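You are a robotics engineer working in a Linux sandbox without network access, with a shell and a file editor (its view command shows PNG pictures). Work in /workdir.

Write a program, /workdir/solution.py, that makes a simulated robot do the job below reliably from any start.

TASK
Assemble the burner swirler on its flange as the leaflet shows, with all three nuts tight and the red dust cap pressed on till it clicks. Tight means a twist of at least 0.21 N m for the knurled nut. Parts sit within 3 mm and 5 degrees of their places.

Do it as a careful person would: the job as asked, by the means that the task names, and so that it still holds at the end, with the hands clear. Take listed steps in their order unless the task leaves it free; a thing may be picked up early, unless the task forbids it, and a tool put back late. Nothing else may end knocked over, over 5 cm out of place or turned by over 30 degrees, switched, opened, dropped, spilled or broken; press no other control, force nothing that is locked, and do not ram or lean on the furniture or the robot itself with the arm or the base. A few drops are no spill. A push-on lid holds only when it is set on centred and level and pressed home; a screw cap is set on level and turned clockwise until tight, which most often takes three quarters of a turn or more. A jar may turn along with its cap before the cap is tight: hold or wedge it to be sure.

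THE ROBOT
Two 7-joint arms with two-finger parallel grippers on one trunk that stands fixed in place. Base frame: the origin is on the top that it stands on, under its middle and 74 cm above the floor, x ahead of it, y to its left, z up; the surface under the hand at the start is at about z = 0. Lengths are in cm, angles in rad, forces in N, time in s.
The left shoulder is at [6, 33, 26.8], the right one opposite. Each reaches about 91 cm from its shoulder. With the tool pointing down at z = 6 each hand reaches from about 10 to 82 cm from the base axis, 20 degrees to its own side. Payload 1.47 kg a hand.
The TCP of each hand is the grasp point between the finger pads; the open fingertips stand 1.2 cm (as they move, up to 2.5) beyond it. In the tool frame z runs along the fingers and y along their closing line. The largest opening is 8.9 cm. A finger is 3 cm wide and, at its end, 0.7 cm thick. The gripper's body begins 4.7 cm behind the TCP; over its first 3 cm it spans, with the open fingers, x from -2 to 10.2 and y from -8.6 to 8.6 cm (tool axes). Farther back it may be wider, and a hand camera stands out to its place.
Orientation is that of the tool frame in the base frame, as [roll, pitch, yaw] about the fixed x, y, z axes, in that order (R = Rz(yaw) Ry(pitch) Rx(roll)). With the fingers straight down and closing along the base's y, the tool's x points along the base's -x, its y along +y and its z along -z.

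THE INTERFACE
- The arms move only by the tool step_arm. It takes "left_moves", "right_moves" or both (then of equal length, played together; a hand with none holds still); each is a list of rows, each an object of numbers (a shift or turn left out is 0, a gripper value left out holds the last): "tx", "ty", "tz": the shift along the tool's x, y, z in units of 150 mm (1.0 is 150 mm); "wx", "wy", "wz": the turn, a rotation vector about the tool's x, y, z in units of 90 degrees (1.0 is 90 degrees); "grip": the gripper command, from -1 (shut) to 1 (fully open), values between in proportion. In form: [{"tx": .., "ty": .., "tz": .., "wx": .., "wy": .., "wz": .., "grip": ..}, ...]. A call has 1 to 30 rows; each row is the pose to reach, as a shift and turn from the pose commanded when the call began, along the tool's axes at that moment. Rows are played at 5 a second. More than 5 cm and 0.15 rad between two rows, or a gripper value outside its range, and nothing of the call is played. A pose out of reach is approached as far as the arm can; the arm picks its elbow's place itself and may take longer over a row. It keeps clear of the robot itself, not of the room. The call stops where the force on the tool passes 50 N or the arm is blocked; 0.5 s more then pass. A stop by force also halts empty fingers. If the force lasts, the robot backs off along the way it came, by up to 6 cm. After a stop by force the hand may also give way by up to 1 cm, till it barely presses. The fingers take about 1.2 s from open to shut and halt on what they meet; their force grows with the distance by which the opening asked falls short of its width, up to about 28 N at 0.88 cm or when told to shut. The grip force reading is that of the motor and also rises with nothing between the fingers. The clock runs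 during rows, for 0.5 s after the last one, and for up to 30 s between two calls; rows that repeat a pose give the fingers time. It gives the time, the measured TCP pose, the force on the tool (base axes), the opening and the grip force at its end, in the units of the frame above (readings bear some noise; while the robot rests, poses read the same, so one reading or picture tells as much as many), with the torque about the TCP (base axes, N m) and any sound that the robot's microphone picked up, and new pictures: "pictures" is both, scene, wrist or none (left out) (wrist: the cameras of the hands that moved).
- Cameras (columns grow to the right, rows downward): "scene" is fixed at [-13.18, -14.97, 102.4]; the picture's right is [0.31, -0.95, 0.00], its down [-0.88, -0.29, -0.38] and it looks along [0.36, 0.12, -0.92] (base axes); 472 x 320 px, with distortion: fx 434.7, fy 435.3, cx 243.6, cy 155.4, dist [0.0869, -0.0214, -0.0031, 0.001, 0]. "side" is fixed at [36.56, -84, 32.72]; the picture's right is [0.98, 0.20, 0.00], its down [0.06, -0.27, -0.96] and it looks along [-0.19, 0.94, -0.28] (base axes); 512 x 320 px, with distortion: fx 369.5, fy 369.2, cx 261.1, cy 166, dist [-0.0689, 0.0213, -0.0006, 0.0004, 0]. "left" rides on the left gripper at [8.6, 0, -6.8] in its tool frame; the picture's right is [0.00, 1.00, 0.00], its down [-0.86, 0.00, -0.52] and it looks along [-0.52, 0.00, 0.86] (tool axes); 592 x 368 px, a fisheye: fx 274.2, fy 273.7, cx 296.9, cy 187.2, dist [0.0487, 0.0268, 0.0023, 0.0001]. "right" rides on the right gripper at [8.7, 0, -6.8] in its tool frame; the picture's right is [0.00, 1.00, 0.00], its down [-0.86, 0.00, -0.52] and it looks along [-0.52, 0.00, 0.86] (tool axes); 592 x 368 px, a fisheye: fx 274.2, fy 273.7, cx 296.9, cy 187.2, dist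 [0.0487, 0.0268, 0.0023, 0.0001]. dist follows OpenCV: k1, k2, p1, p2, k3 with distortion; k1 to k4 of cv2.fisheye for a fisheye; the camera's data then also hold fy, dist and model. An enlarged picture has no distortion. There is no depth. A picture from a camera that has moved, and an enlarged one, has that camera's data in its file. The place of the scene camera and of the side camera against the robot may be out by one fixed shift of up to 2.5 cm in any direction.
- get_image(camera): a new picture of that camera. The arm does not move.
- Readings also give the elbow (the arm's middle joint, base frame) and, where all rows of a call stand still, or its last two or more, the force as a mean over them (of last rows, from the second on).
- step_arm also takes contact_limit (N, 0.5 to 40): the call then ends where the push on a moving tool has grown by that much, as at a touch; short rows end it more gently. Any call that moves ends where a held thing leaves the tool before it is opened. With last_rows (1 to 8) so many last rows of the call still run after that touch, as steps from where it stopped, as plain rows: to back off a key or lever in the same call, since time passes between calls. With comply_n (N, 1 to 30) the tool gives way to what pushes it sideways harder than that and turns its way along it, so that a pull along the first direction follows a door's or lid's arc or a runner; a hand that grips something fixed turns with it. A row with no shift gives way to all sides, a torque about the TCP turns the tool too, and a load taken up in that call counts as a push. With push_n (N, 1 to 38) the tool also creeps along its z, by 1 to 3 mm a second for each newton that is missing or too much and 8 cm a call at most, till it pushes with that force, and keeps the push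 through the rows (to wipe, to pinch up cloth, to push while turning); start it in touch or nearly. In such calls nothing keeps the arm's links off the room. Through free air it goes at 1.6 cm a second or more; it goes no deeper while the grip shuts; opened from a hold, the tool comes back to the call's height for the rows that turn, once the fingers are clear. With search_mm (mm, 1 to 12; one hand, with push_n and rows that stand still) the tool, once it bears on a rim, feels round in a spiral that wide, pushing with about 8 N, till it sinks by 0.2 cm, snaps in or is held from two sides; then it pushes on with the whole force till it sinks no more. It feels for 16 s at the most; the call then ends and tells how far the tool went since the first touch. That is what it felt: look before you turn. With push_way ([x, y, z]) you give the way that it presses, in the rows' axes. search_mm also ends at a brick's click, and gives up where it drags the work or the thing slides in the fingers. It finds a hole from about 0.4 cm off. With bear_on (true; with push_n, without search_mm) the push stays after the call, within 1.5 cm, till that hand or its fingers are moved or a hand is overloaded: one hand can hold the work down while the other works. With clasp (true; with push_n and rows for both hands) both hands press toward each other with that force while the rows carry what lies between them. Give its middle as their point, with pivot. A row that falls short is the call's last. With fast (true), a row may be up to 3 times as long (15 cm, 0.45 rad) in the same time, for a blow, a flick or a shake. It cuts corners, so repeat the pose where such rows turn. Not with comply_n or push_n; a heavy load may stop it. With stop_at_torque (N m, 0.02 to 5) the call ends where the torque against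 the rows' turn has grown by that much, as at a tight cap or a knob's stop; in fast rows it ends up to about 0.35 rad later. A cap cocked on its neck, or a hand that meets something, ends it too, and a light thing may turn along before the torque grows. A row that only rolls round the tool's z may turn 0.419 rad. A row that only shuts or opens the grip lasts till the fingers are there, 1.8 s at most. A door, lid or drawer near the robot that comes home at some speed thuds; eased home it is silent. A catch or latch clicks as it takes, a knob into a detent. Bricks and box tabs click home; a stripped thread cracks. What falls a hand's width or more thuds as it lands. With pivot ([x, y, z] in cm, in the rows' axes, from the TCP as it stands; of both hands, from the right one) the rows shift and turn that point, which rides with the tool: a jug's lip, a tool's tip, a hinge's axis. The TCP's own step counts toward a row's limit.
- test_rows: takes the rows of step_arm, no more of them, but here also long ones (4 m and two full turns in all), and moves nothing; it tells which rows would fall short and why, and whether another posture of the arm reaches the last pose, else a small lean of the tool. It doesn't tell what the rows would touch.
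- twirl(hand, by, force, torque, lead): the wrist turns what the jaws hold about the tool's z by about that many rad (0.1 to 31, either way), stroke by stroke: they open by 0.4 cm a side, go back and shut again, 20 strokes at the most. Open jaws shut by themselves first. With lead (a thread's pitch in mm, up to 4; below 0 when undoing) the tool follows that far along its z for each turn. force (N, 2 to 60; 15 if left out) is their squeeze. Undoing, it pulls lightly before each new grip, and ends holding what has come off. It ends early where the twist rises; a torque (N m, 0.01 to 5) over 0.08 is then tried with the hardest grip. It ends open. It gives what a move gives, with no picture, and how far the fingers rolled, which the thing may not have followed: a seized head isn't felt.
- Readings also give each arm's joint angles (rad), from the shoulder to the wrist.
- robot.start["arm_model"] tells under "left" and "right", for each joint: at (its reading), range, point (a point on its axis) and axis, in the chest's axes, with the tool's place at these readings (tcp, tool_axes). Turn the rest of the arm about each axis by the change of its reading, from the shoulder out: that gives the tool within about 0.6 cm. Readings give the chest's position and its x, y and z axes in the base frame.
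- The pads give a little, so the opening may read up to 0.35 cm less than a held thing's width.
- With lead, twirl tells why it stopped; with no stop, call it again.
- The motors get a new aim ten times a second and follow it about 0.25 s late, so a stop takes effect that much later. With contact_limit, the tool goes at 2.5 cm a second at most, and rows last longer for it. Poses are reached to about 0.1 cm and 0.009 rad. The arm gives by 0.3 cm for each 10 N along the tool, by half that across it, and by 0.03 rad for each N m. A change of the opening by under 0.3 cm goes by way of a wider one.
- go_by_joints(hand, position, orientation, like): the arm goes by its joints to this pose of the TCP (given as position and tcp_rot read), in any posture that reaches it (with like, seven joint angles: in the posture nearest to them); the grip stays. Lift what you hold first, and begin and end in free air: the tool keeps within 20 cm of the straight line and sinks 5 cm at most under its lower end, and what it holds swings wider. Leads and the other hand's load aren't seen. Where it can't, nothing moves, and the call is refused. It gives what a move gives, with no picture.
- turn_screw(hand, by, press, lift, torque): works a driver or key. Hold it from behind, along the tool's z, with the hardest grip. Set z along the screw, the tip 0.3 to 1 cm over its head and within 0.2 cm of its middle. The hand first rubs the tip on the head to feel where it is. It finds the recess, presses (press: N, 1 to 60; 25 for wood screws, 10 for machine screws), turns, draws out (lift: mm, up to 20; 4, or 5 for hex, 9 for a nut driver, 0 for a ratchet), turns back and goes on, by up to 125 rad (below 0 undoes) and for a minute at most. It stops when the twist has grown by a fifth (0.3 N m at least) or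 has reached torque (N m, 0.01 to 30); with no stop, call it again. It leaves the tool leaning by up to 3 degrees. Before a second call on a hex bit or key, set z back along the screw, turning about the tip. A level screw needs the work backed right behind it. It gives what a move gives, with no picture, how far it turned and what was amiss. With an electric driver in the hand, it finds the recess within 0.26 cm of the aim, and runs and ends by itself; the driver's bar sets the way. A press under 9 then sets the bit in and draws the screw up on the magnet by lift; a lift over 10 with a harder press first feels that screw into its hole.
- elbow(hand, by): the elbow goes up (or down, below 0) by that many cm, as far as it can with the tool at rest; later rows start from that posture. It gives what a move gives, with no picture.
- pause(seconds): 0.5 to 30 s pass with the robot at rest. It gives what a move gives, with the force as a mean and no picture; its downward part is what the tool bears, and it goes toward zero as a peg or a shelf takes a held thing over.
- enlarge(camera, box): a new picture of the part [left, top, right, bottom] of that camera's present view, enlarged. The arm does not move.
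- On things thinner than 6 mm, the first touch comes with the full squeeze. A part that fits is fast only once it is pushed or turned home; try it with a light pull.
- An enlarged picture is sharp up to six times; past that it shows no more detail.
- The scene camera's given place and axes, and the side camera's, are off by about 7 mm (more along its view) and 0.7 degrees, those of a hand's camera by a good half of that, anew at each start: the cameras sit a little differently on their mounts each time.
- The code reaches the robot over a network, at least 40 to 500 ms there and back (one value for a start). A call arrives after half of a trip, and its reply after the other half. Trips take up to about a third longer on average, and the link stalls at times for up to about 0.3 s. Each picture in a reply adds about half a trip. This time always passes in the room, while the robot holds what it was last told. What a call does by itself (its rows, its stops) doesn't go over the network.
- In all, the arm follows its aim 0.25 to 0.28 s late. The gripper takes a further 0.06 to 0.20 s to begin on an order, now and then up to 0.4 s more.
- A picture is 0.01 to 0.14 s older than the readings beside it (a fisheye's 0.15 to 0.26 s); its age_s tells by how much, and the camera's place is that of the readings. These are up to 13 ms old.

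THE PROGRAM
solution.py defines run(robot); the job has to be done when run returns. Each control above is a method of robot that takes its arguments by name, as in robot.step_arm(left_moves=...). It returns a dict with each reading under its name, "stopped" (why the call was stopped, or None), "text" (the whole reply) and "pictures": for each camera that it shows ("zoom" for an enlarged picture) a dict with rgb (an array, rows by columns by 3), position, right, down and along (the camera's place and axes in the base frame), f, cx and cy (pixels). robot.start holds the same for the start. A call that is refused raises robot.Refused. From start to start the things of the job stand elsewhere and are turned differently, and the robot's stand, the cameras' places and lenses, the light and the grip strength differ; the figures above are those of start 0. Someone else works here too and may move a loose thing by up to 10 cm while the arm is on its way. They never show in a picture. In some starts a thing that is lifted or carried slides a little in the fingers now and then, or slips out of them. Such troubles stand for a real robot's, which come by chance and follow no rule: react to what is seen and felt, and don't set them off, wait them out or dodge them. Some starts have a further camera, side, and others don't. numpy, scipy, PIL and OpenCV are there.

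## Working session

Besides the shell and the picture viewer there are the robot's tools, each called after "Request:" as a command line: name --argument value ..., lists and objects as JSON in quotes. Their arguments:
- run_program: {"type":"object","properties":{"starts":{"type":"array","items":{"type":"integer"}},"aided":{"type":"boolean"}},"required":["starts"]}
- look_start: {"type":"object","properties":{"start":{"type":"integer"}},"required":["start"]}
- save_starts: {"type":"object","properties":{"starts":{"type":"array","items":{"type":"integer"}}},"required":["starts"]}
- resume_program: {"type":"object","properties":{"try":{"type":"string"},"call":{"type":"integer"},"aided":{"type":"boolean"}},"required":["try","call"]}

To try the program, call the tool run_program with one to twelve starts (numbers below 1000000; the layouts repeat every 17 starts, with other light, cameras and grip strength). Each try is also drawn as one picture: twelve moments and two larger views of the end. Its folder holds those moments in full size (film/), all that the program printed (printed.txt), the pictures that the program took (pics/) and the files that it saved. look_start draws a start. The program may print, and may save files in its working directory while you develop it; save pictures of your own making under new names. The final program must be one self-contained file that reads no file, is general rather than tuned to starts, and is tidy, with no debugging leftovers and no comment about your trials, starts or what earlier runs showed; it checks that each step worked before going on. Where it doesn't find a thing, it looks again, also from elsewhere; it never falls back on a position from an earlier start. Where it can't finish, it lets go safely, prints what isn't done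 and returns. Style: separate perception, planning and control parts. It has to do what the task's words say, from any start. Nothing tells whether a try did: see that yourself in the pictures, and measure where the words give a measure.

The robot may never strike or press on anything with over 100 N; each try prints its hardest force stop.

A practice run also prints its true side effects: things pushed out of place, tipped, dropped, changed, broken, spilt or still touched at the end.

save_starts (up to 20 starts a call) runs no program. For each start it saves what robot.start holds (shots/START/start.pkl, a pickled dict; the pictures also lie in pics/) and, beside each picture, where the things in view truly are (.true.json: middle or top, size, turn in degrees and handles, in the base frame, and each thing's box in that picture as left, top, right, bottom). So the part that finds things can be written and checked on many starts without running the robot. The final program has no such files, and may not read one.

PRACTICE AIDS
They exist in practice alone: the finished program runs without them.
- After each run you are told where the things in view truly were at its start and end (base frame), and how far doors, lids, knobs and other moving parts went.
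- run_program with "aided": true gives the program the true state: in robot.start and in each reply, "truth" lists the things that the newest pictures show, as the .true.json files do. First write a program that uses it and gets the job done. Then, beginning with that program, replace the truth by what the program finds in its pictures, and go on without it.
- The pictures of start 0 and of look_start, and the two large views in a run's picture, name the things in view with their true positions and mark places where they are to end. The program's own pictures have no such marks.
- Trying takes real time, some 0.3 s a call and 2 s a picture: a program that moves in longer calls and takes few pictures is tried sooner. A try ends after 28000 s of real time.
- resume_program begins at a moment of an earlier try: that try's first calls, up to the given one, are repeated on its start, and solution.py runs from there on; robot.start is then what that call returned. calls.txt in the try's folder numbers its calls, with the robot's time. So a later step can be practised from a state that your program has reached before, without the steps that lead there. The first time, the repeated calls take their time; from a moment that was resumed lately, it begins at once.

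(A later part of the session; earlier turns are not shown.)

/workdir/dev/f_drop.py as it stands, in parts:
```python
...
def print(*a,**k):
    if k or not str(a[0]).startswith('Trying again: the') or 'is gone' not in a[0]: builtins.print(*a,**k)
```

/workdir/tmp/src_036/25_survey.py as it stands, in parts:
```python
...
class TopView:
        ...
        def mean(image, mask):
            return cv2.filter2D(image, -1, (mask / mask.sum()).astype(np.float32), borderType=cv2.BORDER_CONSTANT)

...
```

Request:
run_program --starts '[96,97,98,99,100,101,102,103,104,105,106,107]'

```text
start 96: the program ran to its end; ended at 1547 s after 957 calls; force stops 0; side effects: none; picture: runs/036_start96/film.png
truly, at the start (base frame, cm): burner flange middle [34.2, 16.8, 3.5], turned -135.0 degrees; swirl vane middle [59.8, 38.3, 3.2], turned -64.0 degrees; swirl vane middle [56.6, 36.8, 3.2], turned -64.0 degrees; swirl vane middle [53.4, 35.2, 3.2], turned -64.0 degrees; swirl vane middle [50.1, 33.6, 3.2], turned -64.0 degrees; swirl vane middle [46.9, 32.1, 3.2], turned -64.0 degrees; swirl vane middle [55.9, 42.4, 3.2], turned -64.0 degrees; swirl vane middle [52.6, 40.8, 3.2], turned -64.0 degrees; swirl vane middle [49.4, 39.3, 3.2], turned -64.0 degrees; swirl vane middle [46.2, 37.7, 3.2], turned -64.0 degrees; hub cone middle [45.0, 48.1, 1.6], turned -128.0 degrees; fuel nozzle middle [28.3, 33.5, 1.6], turned 157.0 degrees; outlet cover middle [21.1, -1.6, 2.0], turned -149.0 degrees; copper seal ring middle [67.1, 61.6, 0.5], turned -145.0 degrees; knurled nut middle [10.7, -12.2, 0.8], turned 102.0 degrees; knurled nut middle [-3.7, -15.9, 0.8], turned 166.0 degrees
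truly, at the end (base frame, cm): burner flange middle [34.2, 16.8, 3.5], turned -135.0 degrees; swirl vane middle [38.5, 13.9, 3.0], turned 6.0 degrees; swirl vane middle [35.5, 11.8, 3.0], turned -34.0 degrees; swirl vane middle [29.5, 14.6, 3.0], turned -114.0 degrees; swirl vane middle [37.8, 20.6, 3.0], turned -94.0 degrees; swirl vane middle [31.2, 21.1, 3.0], turned 166.0 degrees; swirl vane middle [32.0, 12.1, 3.0], turned -74.0 degrees; swirl vane middle [29.1, 18.1, 3.0], turned -154.0 degrees; swirl vane middle [39.3, 17.3, 3.0], turned -134.0 degrees; swirl vane middle [34.5, 22.0, 3.0], turned -54.0 degrees; hub cone middle [34.2, 16.8, 2.6], turned 160.0 degrees; fuel nozzle middle [34.2, 16.8, 4.6], turned -143.0 degrees; outlet cover middle [34.9, 16.1, 6.9], turned -135.0 degrees; copper seal ring middle [34.2, 16.9, 5.9], turned -63.0 degrees; knurled nut middle [36.2, 24.5, 6.4], turned 154.0 degrees; knurled nut middle [26.4, 14.8, 6.4], turned -87.0 degrees
Trying again: the dust cap is not where it was.

start 97: the program ran to its end; ended at 1410 s after 931 calls; force stops 0; side effects: none; picture: runs/036_start97/film.png
truly, at the start (base frame, cm): burner flange middle [24.3, 10.1, 3.5], turned 20.0 degrees; swirl vane middle [21.8, 44.5, 3.2], turned 12.0 degrees; swirl vane middle [22.6, 41.0, 3.2], turned 12.0 degrees; swirl vane middle [23.4, 37.5, 3.2], turned 12.0 degrees; swirl vane middle [24.1, 34.0, 3.2], turned 12.0 degrees; swirl vane middle [24.9, 30.5, 3.2], turned 12.0 degrees; swirl vane middle [16.9, 41.6, 3.2], turned 12.0 degrees; swirl vane middle [17.7, 38.1, 3.2], turned 12.0 degrees; swirl vane middle [18.5, 34.6, 3.2], turned 12.0 degrees; swirl vane middle [19.2, 31.1, 3.2], turned 12.0 degrees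; hub cone middle [26.4, 61.6, 1.6], turned -175.0 degrees; fuel nozzle middle [34.0, 26.1, 1.6], turned 117.0 degrees; outlet cover middle [38.9, -31.5, 2.0], turned -148.0 degrees; copper seal ring middle [34.7, 55.0, 0.5], turned 33.0 degrees; knurled nut middle [20.5, -34.4, 0.8], turned -147.0 degrees; knurled nut middle [28.3, -11.5, 0.8], turned 28.0 degrees
truly, at the end (base frame, cm): burner flange middle [24.4, 10.1, 3.5], turned 20.0 degrees; swirl vane middle [25.4, 5.0, 3.0], turned -40.0 degrees; swirl vane middle [28.4, 6.9, 3.0], turned 1.0 degrees; swirl vane middle [29.5, 10.2, 3.0], turned 40.0 degrees; swirl vane middle [21.9, 5.6, 3.0], turned -79.0 degrees; swirl vane middle [19.5, 8.2, 3.0], turned 61.0 degrees; swirl vane middle [28.3, 13.6, 3.0], turned -99.0 degrees; swirl vane middle [21.7, 14.6, 3.0], turned -20.0 degrees; swirl vane middle [19.5, 11.8, 3.0], turned 22.0 degrees; swirl vane middle [25.2, 15.2, 3.0], turned -59.0 degrees; hub cone middle [24.3, 10.1, 2.6], turned 102.0 degrees; fuel nozzle middle [24.3, 10.1, 4.6], turned 98.0 degrees; outlet cover middle [25.5, 10.0, 6.9], turned -100.0 degrees; copper seal ring middle [24.5, 10.1, 5.9], turned -95.0 degrees; knurled nut middle [21.6, 17.6, 6.4], turned 106.0 degrees; knurled nut middle [19.2, 4.0, 6.4], turned 57.0 degrees
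Trying again: the nozzle is not where it was.

start 98: the program ran to its end; ended at 2218 s after 1132 calls; force stops 0; side effects: none; picture: runs/036_start98/film.png
truly, at the start (base frame, cm): burner flange middle [35.2, 16.1, 3.5], turned -133.0 degrees; swirl vane middle [50.6, 40.4, 3.2], turned -50.0 degrees; swirl vane middle [47.8, 38.1, 3.2], turned -50.0 degrees; swirl vane middle [45.1, 35.8, 3.2], turned -50.0 degrees; swirl vane middle [42.3, 33.5, 3.2], turned -50.0 degrees; swirl vane middle [39.6, 31.1, 3.2], turned -50.0 degrees; swirl vane middle [45.7, 43.4, 3.2], turned -50.0 degrees; swirl vane middle [42.9, 41.1, 3.2], turned -50.0 degrees; swirl vane middle [40.2, 38.8, 3.2], turned -50.0 degrees; swirl vane middle [37.4, 36.4, 3.2], turned -50.0 degrees; hub cone middle [63.2, 23.8, 1.6], turned -4.0 degrees; fuel nozzle middle [50.5, 53.7, 1.6], turned 90.0 degrees; outlet cover middle [21.8, -1.2, 2.0], turned 44.0 degrees; copper seal ring middle [74.1, 27.5, 0.5], turned -81.0 degrees; knurled nut middle [9.8, -12.1, 0.8], turned 21.0 degrees; knurled nut middle [13.3, -15.9, 0.8], turned 116.0 degrees
truly, at the end (base frame, cm): burner flange middle [35.2, 16.1, 3.5], turned -133.0 degrees; swirl vane middle [30.2, 17.1, 3.0], turned -152.0 degrees; swirl vane middle [39.6, 13.3, 3.0], turned -172.0 degrees; swirl vane middle [36.8, 11.1, 3.0], turned -33.0 degrees; swirl vane middle [30.7, 13.6, 3.0], turned -112.0 degrees; swirl vane middle [32.0, 20.2, 3.0], turned 169.0 degrees; swirl vane middle [40.4, 16.8, 3.0], turned -133.0 degrees; swirl vane middle [33.3, 11.2, 3.0], turned -72.0 degrees; swirl vane middle [38.7, 19.9, 3.0], turned 89.0 degrees; swirl vane middle [35.4, 21.3, 3.0], turned -53.0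 degrees; hub cone middle [35.2, 16.1, 2.6], turned 65.0 degrees; outlet cover middle [35.5, 17.1, 6.9], turned -13.0 degrees; copper seal ring middle [35.2, 16.0, 5.9], turned -26.0 degrees; knurled nut middle [41.1, 10.6, 6.4], turned -118.0 degrees; knurled nut middle [37.0, 23.9, 6.4], turned -160.0 degrees; knurled nut middle [27.6, 13.7, 6.4], turned -124.0 degrees
Trying again: the hub cone is not where it was.
Trying again: the nut is gone from the fingers or its place.
Trying again: the nut is gone from the fingers or its place.
Trying again: the left arm refuses that posture.

start 99: the program ran to its end; ended at 1644 s after 961 calls; force stops 0; side effects: none; picture: runs/036_start99/film.png
truly, at the start (base frame, cm): burner flange middle [25.9, 21.5, 3.5], turned -85.0 degrees; swirl vane middle [25.3, 50.2, 3.2], turned 4.0 degrees; swirl vane middle [25.5, 46.6, 3.2], turned 4.0 degrees; swirl vane middle [25.8, 43.0, 3.2], turned 4.0 degrees; swirl vane middle [26.0, 39.4, 3.2], turned 4.0 degrees; swirl vane middle [26.2, 35.8, 3.2], turned 4.0 degrees; swirl vane middle [20.0, 48.1, 3.2], turned 4.0 degrees; swirl vane middle [20.2, 44.5, 3.2], turned 4.0 degrees; swirl vane middle [20.5, 40.9, 3.2], turned 4.0 degrees; swirl vane middle [20.7, 37.3, 3.2], turned 4.0 degrees; hub cone middle [36.9, 56.6, 1.6], turned 51.0 degrees; fuel nozzle middle [35.9, 36.9, 1.6], turned 145.0 degrees; outlet cover middle [16.5, -0.4, 2.0], turned 163.0 degrees; copper seal ring middle [6.5, 46.3, 0.5], turned 63.0 degrees; knurled nut middle [39.2, -6.9, 0.8], turned -52.0 degrees; knurled nut middle [48.3, -12.1, 0.8], turned 68.0 degrees
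truly, at the end (base frame, cm): burner flange middle [25.9, 21.5, 3.5], turned -86.0 degrees; swirl vane middle [25.4, 26.7, 3.0], turned -46.0 degrees; swirl vane middle [22.2, 25.1, 3.0], turned -6.0 degrees; swirl vane middle [20.7, 21.9, 3.0], turned 34.0 degrees; swirl vane middle [21.7, 18.5, 3.0], turned -105.0 degrees; swirl vane middle [24.6, 16.5, 3.0], turned -66.0 degrees; swirl vane middle [28.1, 16.8, 3.0], turned 154.0 degrees; swirl vane middle [30.6, 19.3, 3.0], turned 14.0 degrees; swirl vane middle [30.9, 22.8, 3.0], turned 55.0 degrees; swirl vane middle [28.8, 25.8, 3.0], turned -86.0 degrees; hub cone middle [25.9, 21.5, 2.6], turned 40.0 degrees; fuel nozzle middle [25.9, 21.5, 4.6], turned 113.0 degrees; outlet cover middle [25.3, 20.4, 6.9], turned 154.0 degrees; copper seal ring middle [25.9, 21.4, 5.9], turned -61.0 degrees; knurled nut middle [33.9, 22.1, 6.4], turned -70.0 degrees; knurled nut middle [21.4, 28.1, 6.4], turned 170.0 degrees

start 100: the program ran to its end; ended at 1393 s after 950 calls; force stops 0; side effects: none; picture: runs/036_start100/film.png
truly, at the start (base frame, cm): burner flange middle [35.2, 16.2, 3.5], turned -74.0 degrees; swirl vane middle [40.3, 47.0, 3.2], turned -16.0 degrees; swirl vane middle [39.3, 43.5, 3.2], turned -16.0 degrees; swirl vane middle [38.4, 40.1, 3.2], turned -16.0 degrees; swirl vane middle [37.4, 36.6, 3.2], turned -16.0 degrees; swirl vane middle [36.4, 33.1, 3.2], turned -16.0 degrees; swirl vane middle [34.6, 46.7, 3.2], turned -16.0 degrees; swirl vane middle [33.6, 43.3, 3.2], turned -16.0 degrees; swirl vane middle [32.7, 39.8, 3.2], turned -16.0 degrees; swirl vane middle [31.7, 36.3, 3.2], turned -16.0 degrees; hub cone middle [23.2, 52.8, 1.6], turned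 40.0 degrees; fuel nozzle middle [40.4, 59.6, 1.6], turned 179.0 degrees; outlet cover middle [19.1, -7.4, 2.0], turned 97.0 degrees; copper seal ring middle [32.1, 59.2, 0.5], turned -84.0 degrees; knurled nut middle [16.6, 11.7, 0.8], turned -52.0 degrees; knurled nut middle [47.1, -20.3, 0.8], turned 122.0 degrees
truly, at the end (base frame, cm): burner flange middle [35.2, 16.3, 3.5], turned -75.0 degrees; swirl vane middle [40.2, 15.0, 3.0], turned 26.0 degrees; swirl vane middle [33.7, 21.2, 3.0], turned -34.0 degrees; swirl vane middle [30.9, 19.2, 3.0], turned 6.0 degrees; swirl vane middle [30.0, 15.7, 3.0], turned -133.0 degrees; swirl vane middle [34.8, 11.1, 3.0], turned -53.0 degrees; swirl vane middle [31.6, 12.5, 3.0], turned -93.0 degrees; swirl vane middle [38.3, 12.0, 3.0], turned -14.0 degrees; swirl vane middle [39.9, 18.6, 3.0], turned -113.0 degrees; swirl vane middle [37.3, 21.0, 3.0], turned -73.0 degrees; hub cone middle [35.2, 16.3, 2.6], turned -5.0 degrees; outlet cover middle [34.9, 15.1, 6.9], turned 165.0 degrees; copper seal ring middle [35.3, 16.2, 5.9], turned -108.0 degrees; knurled nut middle [29.5, 21.9, 6.4], turned -36.0 degrees; knurled nut middle [42.9, 18.3, 6.4], turned -157.0 degrees; knurled nut middle [33.1, 8.5, 6.4], turned -34.0 degrees
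Trying again: the nut is not where it was.

start 101: the program ran to its end; ended at 1707 s after 959 calls; force stops 0; side effects: none; picture: runs/036_start101/film.png
truly, at the start (base frame, cm): burner flange middle [25.3, 10.5, 3.5], turned -129.0 degrees; swirl vane middle [48.2, 30.5, 3.2], turned -45.0 degrees; swirl vane middle [45.7, 28.0, 3.2], turned -45.0 degrees; swirl vane middle [43.1, 25.5, 3.2], turned -45.0 degrees; swirl vane middle [40.6, 22.9, 3.2], turned -45.0 degrees; swirl vane middle [38.0, 20.4, 3.2], turned -45.0 degrees; swirl vane middle [43.1, 33.1, 3.2], turned -45.0 degrees; swirl vane middle [40.6, 30.5, 3.2], turned -45.0 degrees; swirl vane middle [38.0, 28.0, 3.2], turned -45.0 degrees; swirl vane middle [35.5, 25.5, 3.2], turned -45.0 degrees; hub cone middle [44.6, 13.4, 1.6], turned -75.0 degrees; fuel nozzle middle [23.0, 29.6, 1.6], turned -157.0 degrees; outlet cover middle [14.4, -15.3, 2.0], turned -23.0 degrees; copper seal ring middle [51.4, 51.8, 0.5], turned -130.0 degrees; knurled nut middle [-8.3, 3.1, 0.8], turned -93.0 degrees; knurled nut middle [-5.3, -14.9, 0.8], turned 5.0 degrees
truly, at the end (base frame, cm): burner flange middle [25.3, 10.5, 3.5], turned -129.0 degrees; swirl vane middle [30.4, 11.6, 3.0], turned -129.0 degrees; swirl vane middle [29.9, 8.1, 3.0], turned 11.0 degrees; swirl vane middle [27.2, 5.7, 3.0], turned -28.0 degrees; swirl vane middle [20.9, 7.7, 3.0], turned -109.0 degrees; swirl vane middle [25.1, 15.7, 3.0], turned -49.0 degrees; swirl vane middle [23.7, 5.6, 3.0], turned -69.0 degrees; swirl vane middle [28.5, 14.6, 3.0], turned -87.0 degrees; swirl vane middle [21.9, 14.4, 3.0], turned 172.0 degrees; swirl vane middle [20.1, 11.2, 3.0], turned -149.0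 degrees; hub cone middle [25.3, 10.5, 2.6], turned -62.0 degrees; fuel nozzle middle [25.3, 10.5, 4.6], turned -166.0 degrees; outlet cover middle [25.4, 11.6, 6.9], turned -9.0 degrees; copper seal ring middle [25.2, 10.5, 5.9], turned 107.0 degrees; knurled nut middle [26.6, 18.4, 6.4], turned 20.0 degrees; knurled nut middle [31.5, 5.5, 6.4], turned 78.0 degrees
Trying again: the nut is not where it was.

start 102: the program ran to its end; ended at 1964 s after 1090 calls; force stops 0; side effects: none; picture: runs/036_start102/film.png
truly, at the start (base frame, cm): burner flange middle [18.9, 6.2, 3.5], turned 82.0 degrees; swirl vane middle [22.5, 35.7, 3.2], turned 0.0 degrees; swirl vane middle [22.5, 32.1, 3.2], turned 0.0 degrees; swirl vane middle [22.5, 28.5, 3.2], turned 0.0 degrees; swirl vane middle [22.5, 24.9, 3.2], turned 0.0 degrees; swirl vane middle [22.5, 21.3, 3.2], turned 0.0 degrees; swirl vane middle [17.1, 33.9, 3.2], turned 0.0 degrees; swirl vane middle [17.1, 30.3, 3.2], turned 0.0 degrees; swirl vane middle [17.1, 26.7, 3.2], turned 0.0 degrees; swirl vane middle [17.1, 23.1, 3.2], turned 0.0 degrees; hub cone middle [29.9, 27.7, 1.6], turned -17.0 degrees; fuel nozzle middle [15.9, 49.0, 1.6], turned -150.0 degrees; outlet cover middle [23.0, -16.9, 2.0], turned -88.0 degrees; copper seal ring middle [1.7, 23.7, 0.5], turned -18.0 degrees; knurled nut middle [1.6, -18.8, 0.8], turned 71.0 degrees; knurled nut middle [15.0, -31.4, 0.8], turned 96.0 degrees
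truly, at the end (base frame, cm): burner flange middle [18.9, 6.2, 3.5], turned 83.0 degrees; swirl vane middle [21.8, 1.8, 3.0], turned -17.0 degrees; swirl vane middle [18.3, 1.0, 3.0], turned -56.0 degrees; swirl vane middle [15.1, 2.6, 3.0], turned 83.0 degrees; swirl vane middle [13.7, 5.9, 3.0], turned 44.0 degrees; swirl vane middle [14.7, 9.3, 3.0], turned 4.0 degrees; swirl vane middle [17.6, 11.3, 3.0], turned -35.0 degrees; swirl vane middle [21.2, 10.8, 3.0], turned 104.0 degrees; swirl vane middle [23.6, 8.2, 3.0], turned 64.0 degrees; swirl vane middle [23.8, 4.7, 3.0], turned 24.0 degrees; hub cone middle [18.9, 6.2, 2.6], turned -69.0 degrees; fuel nozzle middle [18.9, 6.1, 4.6], turned 115.0 degrees; outlet cover middle [19.5, 7.1, 6.9], turned -37.0 degrees; copper seal ring middle [18.9, 6.2, 5.9], turned 67.0 degrees; knurled nut middle [23.7, 12.6, 6.4], turned 103.0 degrees; knurled nut middle [10.9, 7.2, 6.4], turned -176.0 degrees
Trying again: the vane is gone from the fingers or its place.

start 103: the program ran to its end; ended at 1529 s after 923 calls; force stops 0; side effects: none; picture: runs/036_start103/film.png
truly, at the start (base frame, cm): burner flange middle [36.1, 14.5, 3.5], turned -133.0 degrees; swirl vane middle [61.5, 38.1, 3.2], turned -36.0 degrees; swirl vane middle [59.4, 35.2, 3.2], turned -36.0 degrees; swirl vane middle [57.3, 32.3, 3.2], turned -36.0 degrees; swirl vane middle [55.1, 29.4, 3.2], turned -36.0 degrees; swirl vane middle [53.0, 26.5, 3.2], turned -36.0 degrees; swirl vane middle [56.1, 39.8, 3.2], turned -36.0 degrees; swirl vane middle [54.0, 36.9, 3.2], turned -36.0 degrees; swirl vane middle [51.8, 34.0, 3.2], turned -36.0 degrees; swirl vane middle [49.7, 31.1, 3.2], turned -36.0 degrees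; hub cone middle [49.0, 48.4, 1.6], turned 81.0 degrees; fuel nozzle middle [43.2, 25.9, 1.6], turned -67.0 degrees; outlet cover middle [22.4, -1.3, 2.0], turned 138.0 degrees; copper seal ring middle [67.9, 55.8, 0.5], turned 32.0 degrees; knurled nut middle [5.7, -9.9, 0.8], turned 157.0 degrees; knurled nut middle [17.0, 22.4, 0.8], turned -113.0 degrees
truly, at the end (base frame, cm): burner flange middle [36.1, 14.6, 3.5], turned -134.0 degrees; swirl vane middle [31.5, 12.2, 3.0], turned -113.0 degrees; swirl vane middle [34.0, 9.8, 3.0], turned -74.0 degrees; swirl vane middle [31.1, 15.8, 3.0], turned -153.0 degrees; swirl vane middle [33.0, 18.8, 3.0], turned -14.0 degrees; swirl vane middle [40.4, 11.8, 3.0], turned 6.0 degrees; swirl vane middle [37.6, 9.6, 3.0], turned -34.0 degrees; swirl vane middle [39.6, 18.4, 3.0], turned -94.0 degrees; swirl vane middle [41.2, 15.2, 3.0], turned -134.0 degrees; swirl vane middle [36.3, 19.8, 3.0], turned -53.0 degrees; hub cone middle [36.1, 14.6, 2.6], turned 66.0 degrees; fuel nozzle middle [36.1, 14.6, 4.6], turned -103.0 degrees; outlet cover middle [35.0, 14.3, 6.9], turned 106.0 degrees; copper seal ring middle [36.1, 14.6, 5.9], turned -27.0 degrees; knurled nut middle [38.1, 22.4, 6.4], turned 96.0 degrees; knurled nut middle [41.8, 9.0, 6.4], turned 178.0 degrees

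start 104: the program ran to its end; ended at 1452 s after 941 calls; force stops 0; side effects: none; picture: runs/036_start104/film.png
truly, at the start (base frame, cm): burner flange middle [31.0, 19.7, 3.5], turned 177.0 degrees; swirl vane middle [25.8, 49.0, 3.2], turned 17.0 degrees; swirl vane middle [26.8, 45.5, 3.2], turned 17.0 degrees; swirl vane middle [27.9, 42.1, 3.2], turned 17.0 degrees; swirl vane middle [28.9, 38.6, 3.2], turned 17.0 degrees; swirl vane middle [30.0, 35.2, 3.2], turned 17.0 degrees; swirl vane middle [21.1, 45.7, 3.2], turned 17.0 degrees; swirl vane middle [22.2, 42.2, 3.2], turned 17.0 degrees; swirl vane middle [23.2, 38.8, 3.2], turned 17.0 degrees; swirl vane middle [24.3, 35.4, 3.2], turned 17.0 degrees; hub cone middle [4.7, 45.3, 1.6], turned 145.0 degrees; fuel nozzle middle [20.6, 77.4, 1.6], turned 156.0 degrees; outlet cover middle [22.5, -1.5, 2.0], turned -12.0 degrees; copper seal ring middle [31.0, 62.3, 0.5], turned -150.0 degrees; knurled nut middle [9.8, 24.9, 0.8], turned -155.0 degrees; knurled nut middle [41.3, 4.3, 0.8], turned 57.0 degrees
truly, at the end (base frame, cm): burner flange middle [31.0, 19.7, 3.5], turned 177.0 degrees; swirl vane middle [28.6, 24.3, 3.0], turned -22.0 degrees; swirl vane middle [26.0, 18.1, 3.0], turned -123.0 degrees; swirl vane middle [28.2, 15.3, 3.0], turned -82.0 degrees; swirl vane middle [31.8, 14.6, 3.0], turned -41.0 degrees; swirl vane middle [26.2, 21.7, 3.0], turned 17.0 degrees; swirl vane middle [36.2, 19.5, 3.0], turned 37.0 degrees; swirl vane middle [35.1, 22.9, 3.0], turned -102.0 degrees; swirl vane middle [32.0, 24.8, 3.0], turned -62.0 degrees; swirl vane middle [34.9, 16.3, 3.0], turned -1.0 degrees; hub cone middle [31.0, 19.7, 2.6], turned -24.0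 degrees; fuel nozzle middle [31.1, 19.7, 4.6], turned 166.0 degrees; outlet cover middle [31.9, 20.2, 6.9], turned -63.0 degrees; copper seal ring middle [30.9, 19.7, 5.9], turned 84.0 degrees; knurled nut middle [24.3, 24.1, 6.4], turned -127.0 degrees; knurled nut middle [30.6, 11.7, 6.4], turned 33.0 degrees

start 105: the program ran to its end; ended at 1328 s after 895 calls; force stops 0; side effects: none; picture: runs/036_start105/film.png
truly, at the start (base frame, cm): burner flange middle [30.4, 15.8, 3.5], turned -82.0 degrees; swirl vane middle [30.1, 46.2, 3.2], turned 32.0 degrees; swirl vane middle [32.0, 43.2, 3.2], turned 32.0 degrees; swirl vane middle [33.9, 40.1, 3.2], turned 32.0 degrees; swirl vane middle [35.8, 37.1, 3.2], turned 32.0 degrees; swirl vane middle [37.7, 34.0, 3.2], turned 32.0 degrees; swirl vane middle [26.4, 41.8, 3.2], turned 32.0 degrees; swirl vane middle [28.3, 38.8, 3.2], turned 32.0 degrees; swirl vane middle [30.3, 35.7, 3.2], turned 32.0 degrees; swirl vane middle [32.2, 32.7, 3.2], turned 32.0 degrees; hub cone middle [37.3, 59.5, 1.6], turned -9.0 degrees; fuel nozzle middle [16.7, 28.9, 1.6], turned -170.0 degrees; outlet cover middle [43.5, -9.9, 2.0], turned 178.0 degrees; copper seal ring middle [14.1, 47.5, 0.5], turned 52.0 degrees; knurled nut middle [31.4, 1.5, 0.8], turned -165.0 degrees; knurled nut middle [50.0, -31.8, 0.8], turned -119.0 degrees
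truly, at the end (base frame, cm): burner flange middle [30.5, 15.8, 3.5], turned -82.0 degrees; swirl vane middle [29.5, 10.7, 3.0], turned -62.0 degrees; swirl vane middle [26.4, 12.6, 3.0], turned -102.0 degrees; swirl vane middle [25.3, 15.9, 3.0], turned 38.0 degrees; swirl vane middle [26.5, 19.2, 3.0], turned -2.0 degrees; swirl vane middle [29.7, 20.9, 3.0], turned -42.0 degrees; swirl vane middle [33.2, 20.2, 3.0], turned 97.0 degrees; swirl vane middle [35.3, 17.4, 3.0], turned 58.0 degrees; swirl vane middle [35.3, 13.9, 3.0], turned 18.0 degrees; swirl vane middle [33.0, 11.2, 3.0], turned -22.0 degrees; hub cone middle [30.5, 15.8, 2.6], turned 37.0 degrees; fuel nozzle middle [30.5, 15.8, 4.6], turned -154.0 degrees; outlet cover middle [30.0, 14.8, 6.9], turned 158.0 degrees; copper seal ring middle [30.4, 15.8, 5.9], turned -23.0 degrees; knurled nut middle [27.4, 8.4, 6.4], turned 174.0 degrees; knurled nut middle [38.4, 16.9, 6.4], turned -42.0 degrees

start 106: the program ran to its end; ended at 1804 s after 1155 calls; force stops 0; side effects: none; picture: runs/036_start106/film.png
truly, at the start (base frame, cm): burner flange middle [27.1, 17.9, 3.5], turned -115.0 degrees; swirl vane middle [25.3, 49.2, 3.2], turned 6.0 degrees; swirl vane middle [25.7, 45.6, 3.2], turned 6.0 degrees; swirl vane middle [26.0, 42.0, 3.2], turned 6.0 degrees; swirl vane middle [26.4, 38.4, 3.2], turned 6.0 degrees; swirl vane middle [26.7, 34.9, 3.2], turned 6.0 degrees; swirl vane middle [20.1, 46.9, 3.2], turned 6.0 degrees; swirl vane middle [20.5, 43.3, 3.2], turned 6.0 degrees; swirl vane middle [20.8, 39.7, 3.2], turned 6.0 degrees; swirl vane middle [21.2, 36.1, 3.2], turned 6.0 degrees; hub cone middle [34.4, 34.0, 1.6], turned 179.0 degrees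; fuel nozzle middle [19.1, 62.3, 1.6], turned 14.0 degrees; outlet cover middle [12.8, -15.1, 2.0], turned 178.0 degrees; copper seal ring middle [10.9, 58.4, 0.5], turned 14.0 degrees; knurled nut middle [20.9, -2.2, 0.8], turned -166.0 degrees; knurled nut middle [41.0, -19.3, 0.8], turned -33.0 degrees
truly, at the end (base frame, cm): burner flange middle [27.2, 17.9, 3.5], turned -115.0 degrees; swirl vane middle [29.3, 22.7, 3.0], turned 107.0 degrees; swirl vane middle [25.8, 22.9, 3.0], turned -35.0 degrees; swirl vane middle [22.9, 20.9, 3.0], turned 5.0 degrees; swirl vane middle [22.0, 17.4, 3.0], turned -134.0 degrees; swirl vane middle [23.5, 14.2, 3.0], turned -95.0 degrees; swirl vane middle [26.8, 12.7, 3.0], turned -54.0 degrees; swirl vane middle [30.2, 13.7, 3.0], turned -15.0 degrees; swirl vane middle [32.2, 16.7, 3.0], turned -155.0 degrees; swirl vane middle [31.8, 20.2, 3.0], turned 65.0 degrees; hub cone middle [27.1, 18.0, 2.6], turned 116.0 degrees; fuel nozzle middle [27.2, 18.0, 4.6], turned -4.0 degrees; outlet cover middle [28.1, 17.5, 6.9], turned -115.0 degrees; copper seal ring middle [27.1, 17.9, 5.9], turned -50.0 degrees; knurled nut middle [20.6, 13.4, 6.4], turned -85.0 degrees; knurled nut middle [26.5, 25.9, 6.4], turned 21.0 degrees
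Trying again: the vane does not sit in its place.
Trying again: the nut is gone from the fingers or its place.

start 107: the program ran to its end; ended at 1470 s after 937 calls; force stops 0; side effects: none; picture: runs/036_start107/film.png
truly, at the start (base frame, cm): burner flange middle [31.2, 15.2, 3.5], turned 88.0 degrees; swirl vane middle [21.8, 49.1, 3.2], turned 25.0 degrees; swirl vane middle [23.3, 45.8, 3.2], turned 25.0 degrees; swirl vane middle [24.8, 42.5, 3.2], turned 25.0 degrees; swirl vane middle [26.3, 39.2, 3.2], turned 25.0 degrees; swirl vane middle [27.8, 36.0, 3.2], turned 25.0 degrees; swirl vane middle [17.6, 45.2, 3.2], turned 25.0 degrees; swirl vane middle [19.2, 41.9, 3.2], turned 25.0 degrees; swirl vane middle [20.7, 38.6, 3.2], turned 25.0 degrees; swirl vane middle [22.2, 35.3, 3.2], turned 25.0 degrees; hub cone middle [23.3, 60.0, 1.6], turned 63.0 degrees; fuel nozzle middle [44.1, 37.7, 1.6], turned -162.0 degrees; outlet cover middle [45.9, -10.0, 2.0], turned 59.0 degrees; copper seal ring middle [44.2, 55.7, 0.5], turned -173.0 degrees; knurled nut middle [21.8, -3.1, 0.8], turned 127.0 degrees; knurled nut middle [30.1, -34.8, 0.8], turned 23.0 degrees
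truly, at the end (base frame, cm): burner flange middle [31.1, 15.2, 3.5], turned 88.0 degrees; swirl vane middle [35.7, 17.7, 3.0], turned 69.0 degrees; swirl vane middle [29.5, 20.1, 3.0], turned -31.0 degrees; swirl vane middle [26.0, 14.4, 3.0], turned 48.0 degrees; swirl vane middle [26.7, 17.9, 3.0], turned 9.0 degrees; swirl vane middle [33.0, 20.0, 3.0], turned 109.0 degrees; swirl vane middle [27.7, 11.3, 3.0], turned -90.0 degrees; swirl vane middle [34.4, 11.1, 3.0], turned -11.0 degrees; swirl vane middle [36.2, 14.2, 3.0], turned 29.0 degrees; swirl vane middle [31.0, 10.0, 3.0], turned -51.0 degrees; hub cone middle [31.2, 15.2, 2.6], turned 54.0 degrees; fuel nozzle middle [31.2, 15.1, 4.6], turned -103.0 degrees; outlet cover middle [30.1, 15.1, 6.9], turned 88.0 degrees; copper seal ring middle [31.3, 15.1, 5.9], turned 132.0 degrees; knurled nut middle [35.4, 22.0, 6.4], turned 71.0 degrees; knurled nut middle [23.1, 15.5, 6.4], turned 43.0 degrees
```

```bash
cd /workdir; cp solution.py tmp/solution_036.py; cat dev/ends.py; python3 dev/ends.py 036; ls runs/036_start98 runs/036_start98/film | head -40; ls runs/036_start98/pics | wc -l
```

```text
# ends.py RUN : for each start, the view before the cap is pressed and the last view (from pics/), and what it printed
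import sys,glob,cv2,numpy as np,re
tiles=[]
for d in sorted(glob.glob('/workdir/runs/%03d_*'%int(sys.argv[1])),key=lambda d:int(d.split('start')[1])):
    P=sorted(glob.glob(d+'/pics/*.png'),key=lambda p:int(p.split('/')[-1].split('_')[0]))
    ims=[cv2.resize(cv2.imread(p),(250,250),interpolation=cv2.INTER_AREA) for p in P[-2:]]
    im=np.hstack(ims); im=np.clip(im*1.25,0,255).astype(np.uint8); cv2.putText(im,d.split('start')[1],(3,18),0,.65,(0,255,255),2); tiles.append(im)
while len(tiles)%3: tiles.append(0*tiles[0])
cv2.imwrite('/workdir/tmp/ends.png',np.vstack([np.hstack(tiles[i:i+3]) for i in range(0,len(tiles),3)]))
runs/036_start98:
calls.txt
film
film.png
pics
printed.txt
solution.py

runs/036_start98/film:
00_0s.png
01_47s.png
02_115s.png
03_206s.png
04_327s.png
05_499s.png
06_756s.png
07_931s.png
08_1159s.png
09_1428s.png
10_1850s.png
11_2218s.png
422
```

View /workdir/tmp/ends.png

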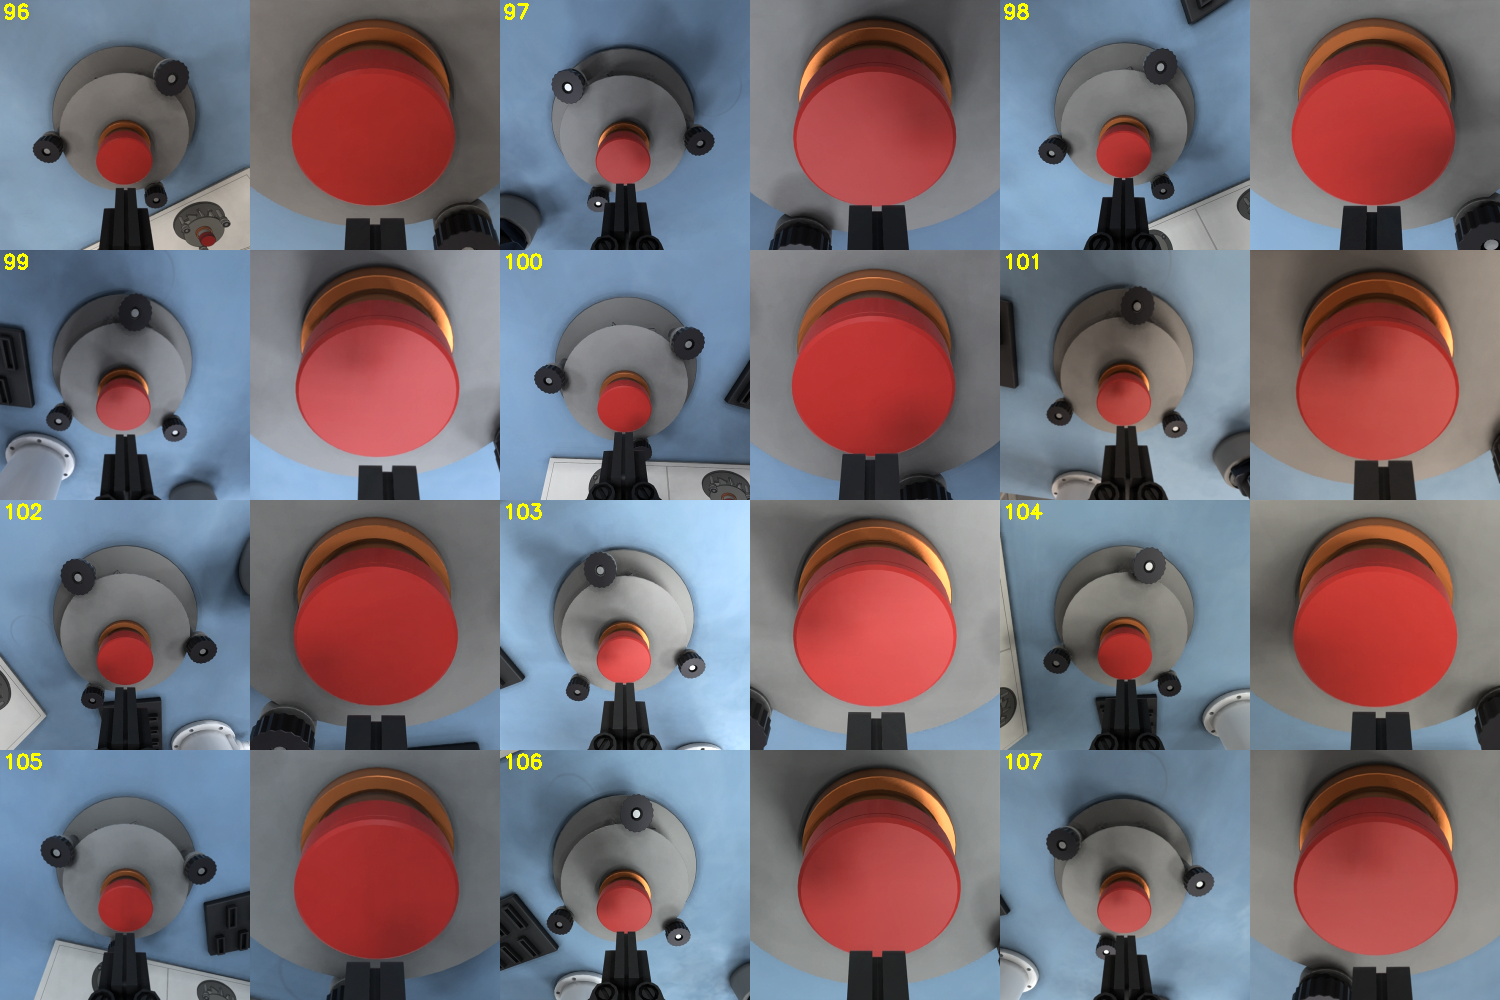

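```bash
cd /workdir; python3 - <<'E'
import glob,cv2,numpy as np
rows=[]
for s in (98,100,105):
    P=sorted(glob.glob(f'runs/036_start{s}/pics/*.png'),key=lambda p:int(p.split('/')[-1].split('_')[0]))
    ims=[cv2.resize(cv2.imread(p),(250,250),interpolation=cv2.INTER_AREA) for p in P[-12:-6]]
    im=np.clip(np.hstack(ims)*1.3,0,255).astype(np.uint8); cv2.putText(im,str(s),(3,18),0,.65,(0,255,255),2); rows.append(im)
cv2.imwrite('tmp/a.png',np.vstack(rows))
E
cat dev/nuts.py | head -20; for s in 96 98 106; do grep -c "stop_at_torque\|torque" runs/036_start$s/calls.txt; done; tail -3 runs/036_start96/calls.txt
```

```text
import glob,re,sys
for f in sorted(glob.glob(f'/workdir/runs/{int(sys.argv[1]):03d}_*/trace.txt')):
    s=f.split('start')[1].split('/')[0]; cur=None; out=[]; force={}
    for l in open(f):
        if '== tighten' in l: cur=[l.split()[5][0]+l.split()[4][:3],0]; out.append(cur)
        m=re.search(r'stroke ([\d.]+)/([\d.]+) lim ([\d.]+) turned (-?[\d.]+) (STOP)?.*M (-?[\d.]+)',l)
        if m:
            a,st,lim,t,stop,M=m.groups()
            if float(lim)>0 and float(st)>.1:
                cur[1]+=float(t)
                if stop: cur.append('S')
            elif float(st)>.1: cur.append('%d'%round(100*float(M)))
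            else: cur.append('[%s%d/%d]'%('+' if stop else '-',round(100*float(t)),round(100*float(lim))))
        m=re.search(r'shut (2\.[678]\d*) ([\d.]+)',l)
        if m: force=m.group(2)
    for c in out: print(s,'F',force,c[0],'%.1f'%c[1],*c[2:])
0
0
0
955 1543.8 s enlarge
956 1545.5 s step_arm
957 1547.3 s go_by_joints
```

View /workdir/tmp/a.png

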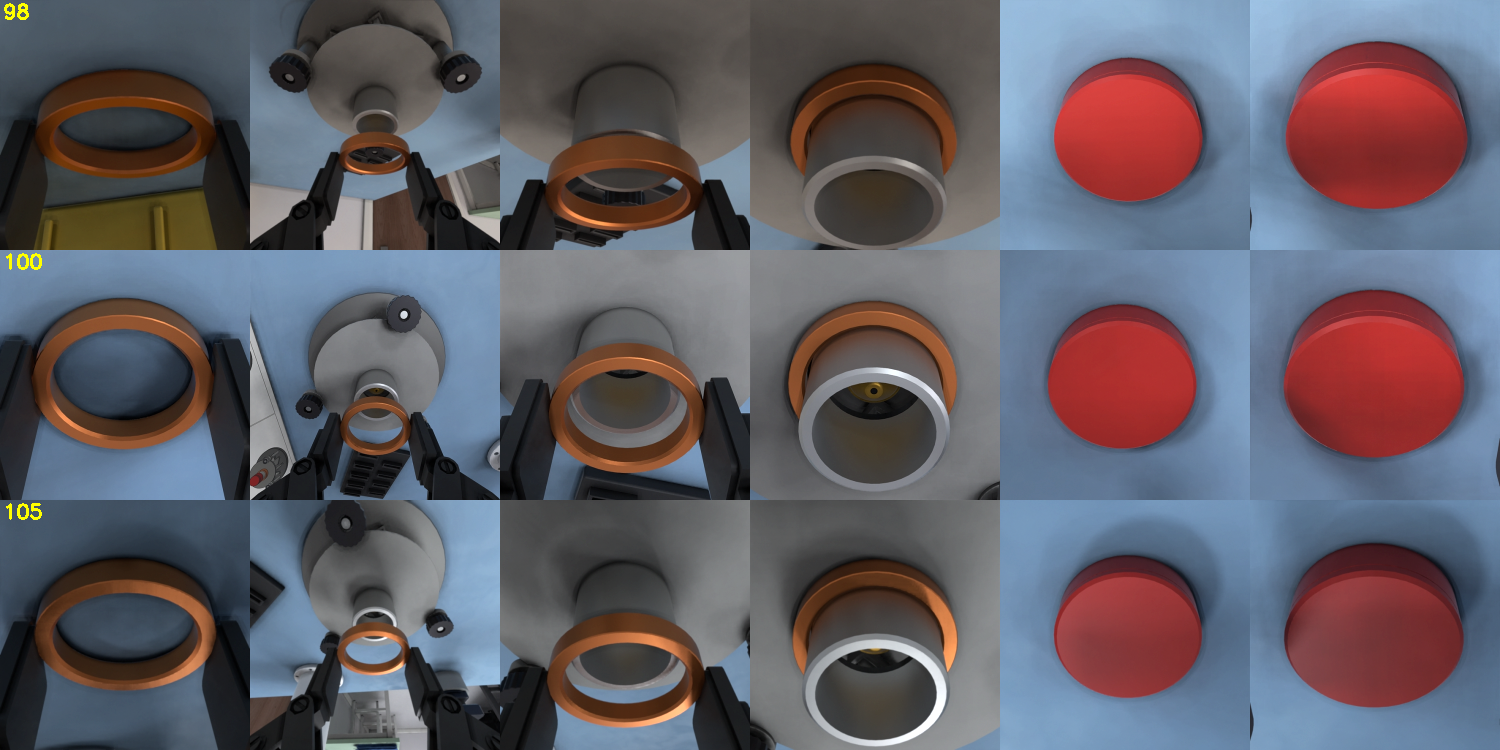

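```bash
cd /workdir; python3 - <<'E'
import numpy as np,glob,cv2
D={96:"34.2 16.8 -135 38.5 13.9 35.5 11.8 29.5 14.6 37.8 20.6 31.2 21.1 32.0 12.1 29.1 18.1 39.3 17.3 34.5 22.0",
97:"24.4 10.1 20 25.4 5.0 28.4 6.9 29.5 10.2 21.9 5.6 19.5 8.2 28.3 13.6 21.7 14.6 19.5 11.8 25.2 15.2",
98:"35.2 16.1 -133 30.2 17.1 39.6 13.3 36.8 11.1 30.7 13.6 32.0 20.2 40.4 16.8 33.3 11.2 38.7 19.9 35.4 21.3",
99:"25.9 21.5 -86 25.4 26.7 22.2 25.1 20.7 21.9 21.7 18.5 24.6 16.5 28.1 16.8 30.6 19.3 30.9 22.8 28.8 25.8",
100:"35.2 16.3 -75 40.2 15.0 33.7 21.2 30.9 19.2 30.0 15.7 34.8 11.1 31.6 12.5 38.3 12.0 39.9 18.6 37.3 21.0",
101:"25.3 10.5 -129 30.4 11.6 29.9 8.1 27.2 5.7 20.9 7.7 25.1 15.7 23.7 5.6 28.5 14.6 21.9 14.4 20.1 11.2",
102:"18.9 6.2 83 21.8 1.8 18.3 1.0 15.1 2.6 13.7 5.9 14.7 9.3 17.6 11.3 21.2 10.8 23.6 8.2 23.8 4.7",
103:"36.1 14.6 -134 31.5 12.2 34.0 9.8 31.1 15.8 33.0 18.8 40.4 11.8 37.6 9.6 39.6 18.4 41.2 15.2 36.3 19.8",
104:"31.0 19.7 177 28.6 24.3 26.0 18.1 28.2 15.3 31.8 14.6 26.2 21.7 36.2 19.5 35.1 22.9 32.0 24.8 34.9 16.3",
105:"30.5 15.8 -82 29.5 10.7 26.4 12.6 25.3 15.9 26.5 19.2 29.7 20.9 33.2 20.2 35.3 17.4 35.3 13.9 33.0 11.2",
106:"27.2 17.9 -115 29.3 22.7 25.8 22.9 22.9 20.9 22.0 17.4 23.5 14.2 26.8 12.7 30.2 13.7 32.2 16.7 31.8 20.2",
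107:"31.1 15.2 88 35.7 17.7 29.5 20.1 26.0 14.4 26.7 17.9 33.0 20.0 27.7 11.3 34.4 11.1 36.2 14.2 31.0 10.0"}
for s,t in D.items():
    v=np.array(t.split(),float); a=np.radians(v[2]+20+40*np.arange(9)); S=v[:2]+5.2*np.c_[np.cos(a),np.sin(a)]
    d=np.linalg.norm(v[3:].reshape(-1,1,2)-S,axis=2); print(s,len(set(d.argmin(1))),'%.2f'%d.min(1).max(),end=' | ')
P=sorted(glob.glob('runs/036_start98/pics/*.png'),key=lambda p:int(p.split('/')[-1].split('_')[0]))
sc=[]
for i,p in enumerate(P):
    im=cv2.imread(p).astype(float); b,g,r=np.moveaxis(im,2,0); sc.append(((r>1.7*b)&(g>.68*r)&(g<.92*r)&(r>40))[100:-100,100:-100].mean())
idx=[i for i in range(len(P)) if sc[i]>.002][-12:]; print(idx,len(P))
T=[cv2.putText(np.clip(cv2.resize(cv2.imread(P[i]),(220,220),interpolation=cv2.INTER_AREA)*1.3,0,255).astype(np.uint8),P[i].split('/')[-1][:4],(3,16),0,.55,(0,255,255),2) for i in idx]
cv2.imwrite('tmp/a.png',np.vstack([np.hstack(T[:6]),np.hstack(T[6:])]))
E
cat src/25_survey.py | head -190 | grep -c ""; grep -n "#" solution.py | grep -v "# ====" | cut -c1-60 | wc -l; grep -n -i "start [0-9]\|trial\|debug\|todo\|earlier run\|practice" solution.py
```

```text
96 9 0.15 | 97 9 0.18 | 98 9 0.19 | 99 9 0.18 | 100 9 0.20 | 101 9 0.13 | 102 9 0.13 | 103 9 0.16 | 104 9 0.18 | 105 9 0.16 | 106 9 0.15 | 107 9 0.10 | [173, 174, 191, 194, 197, 198, 199, 200, 201, 202, 206, 207] 211
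190
66
```

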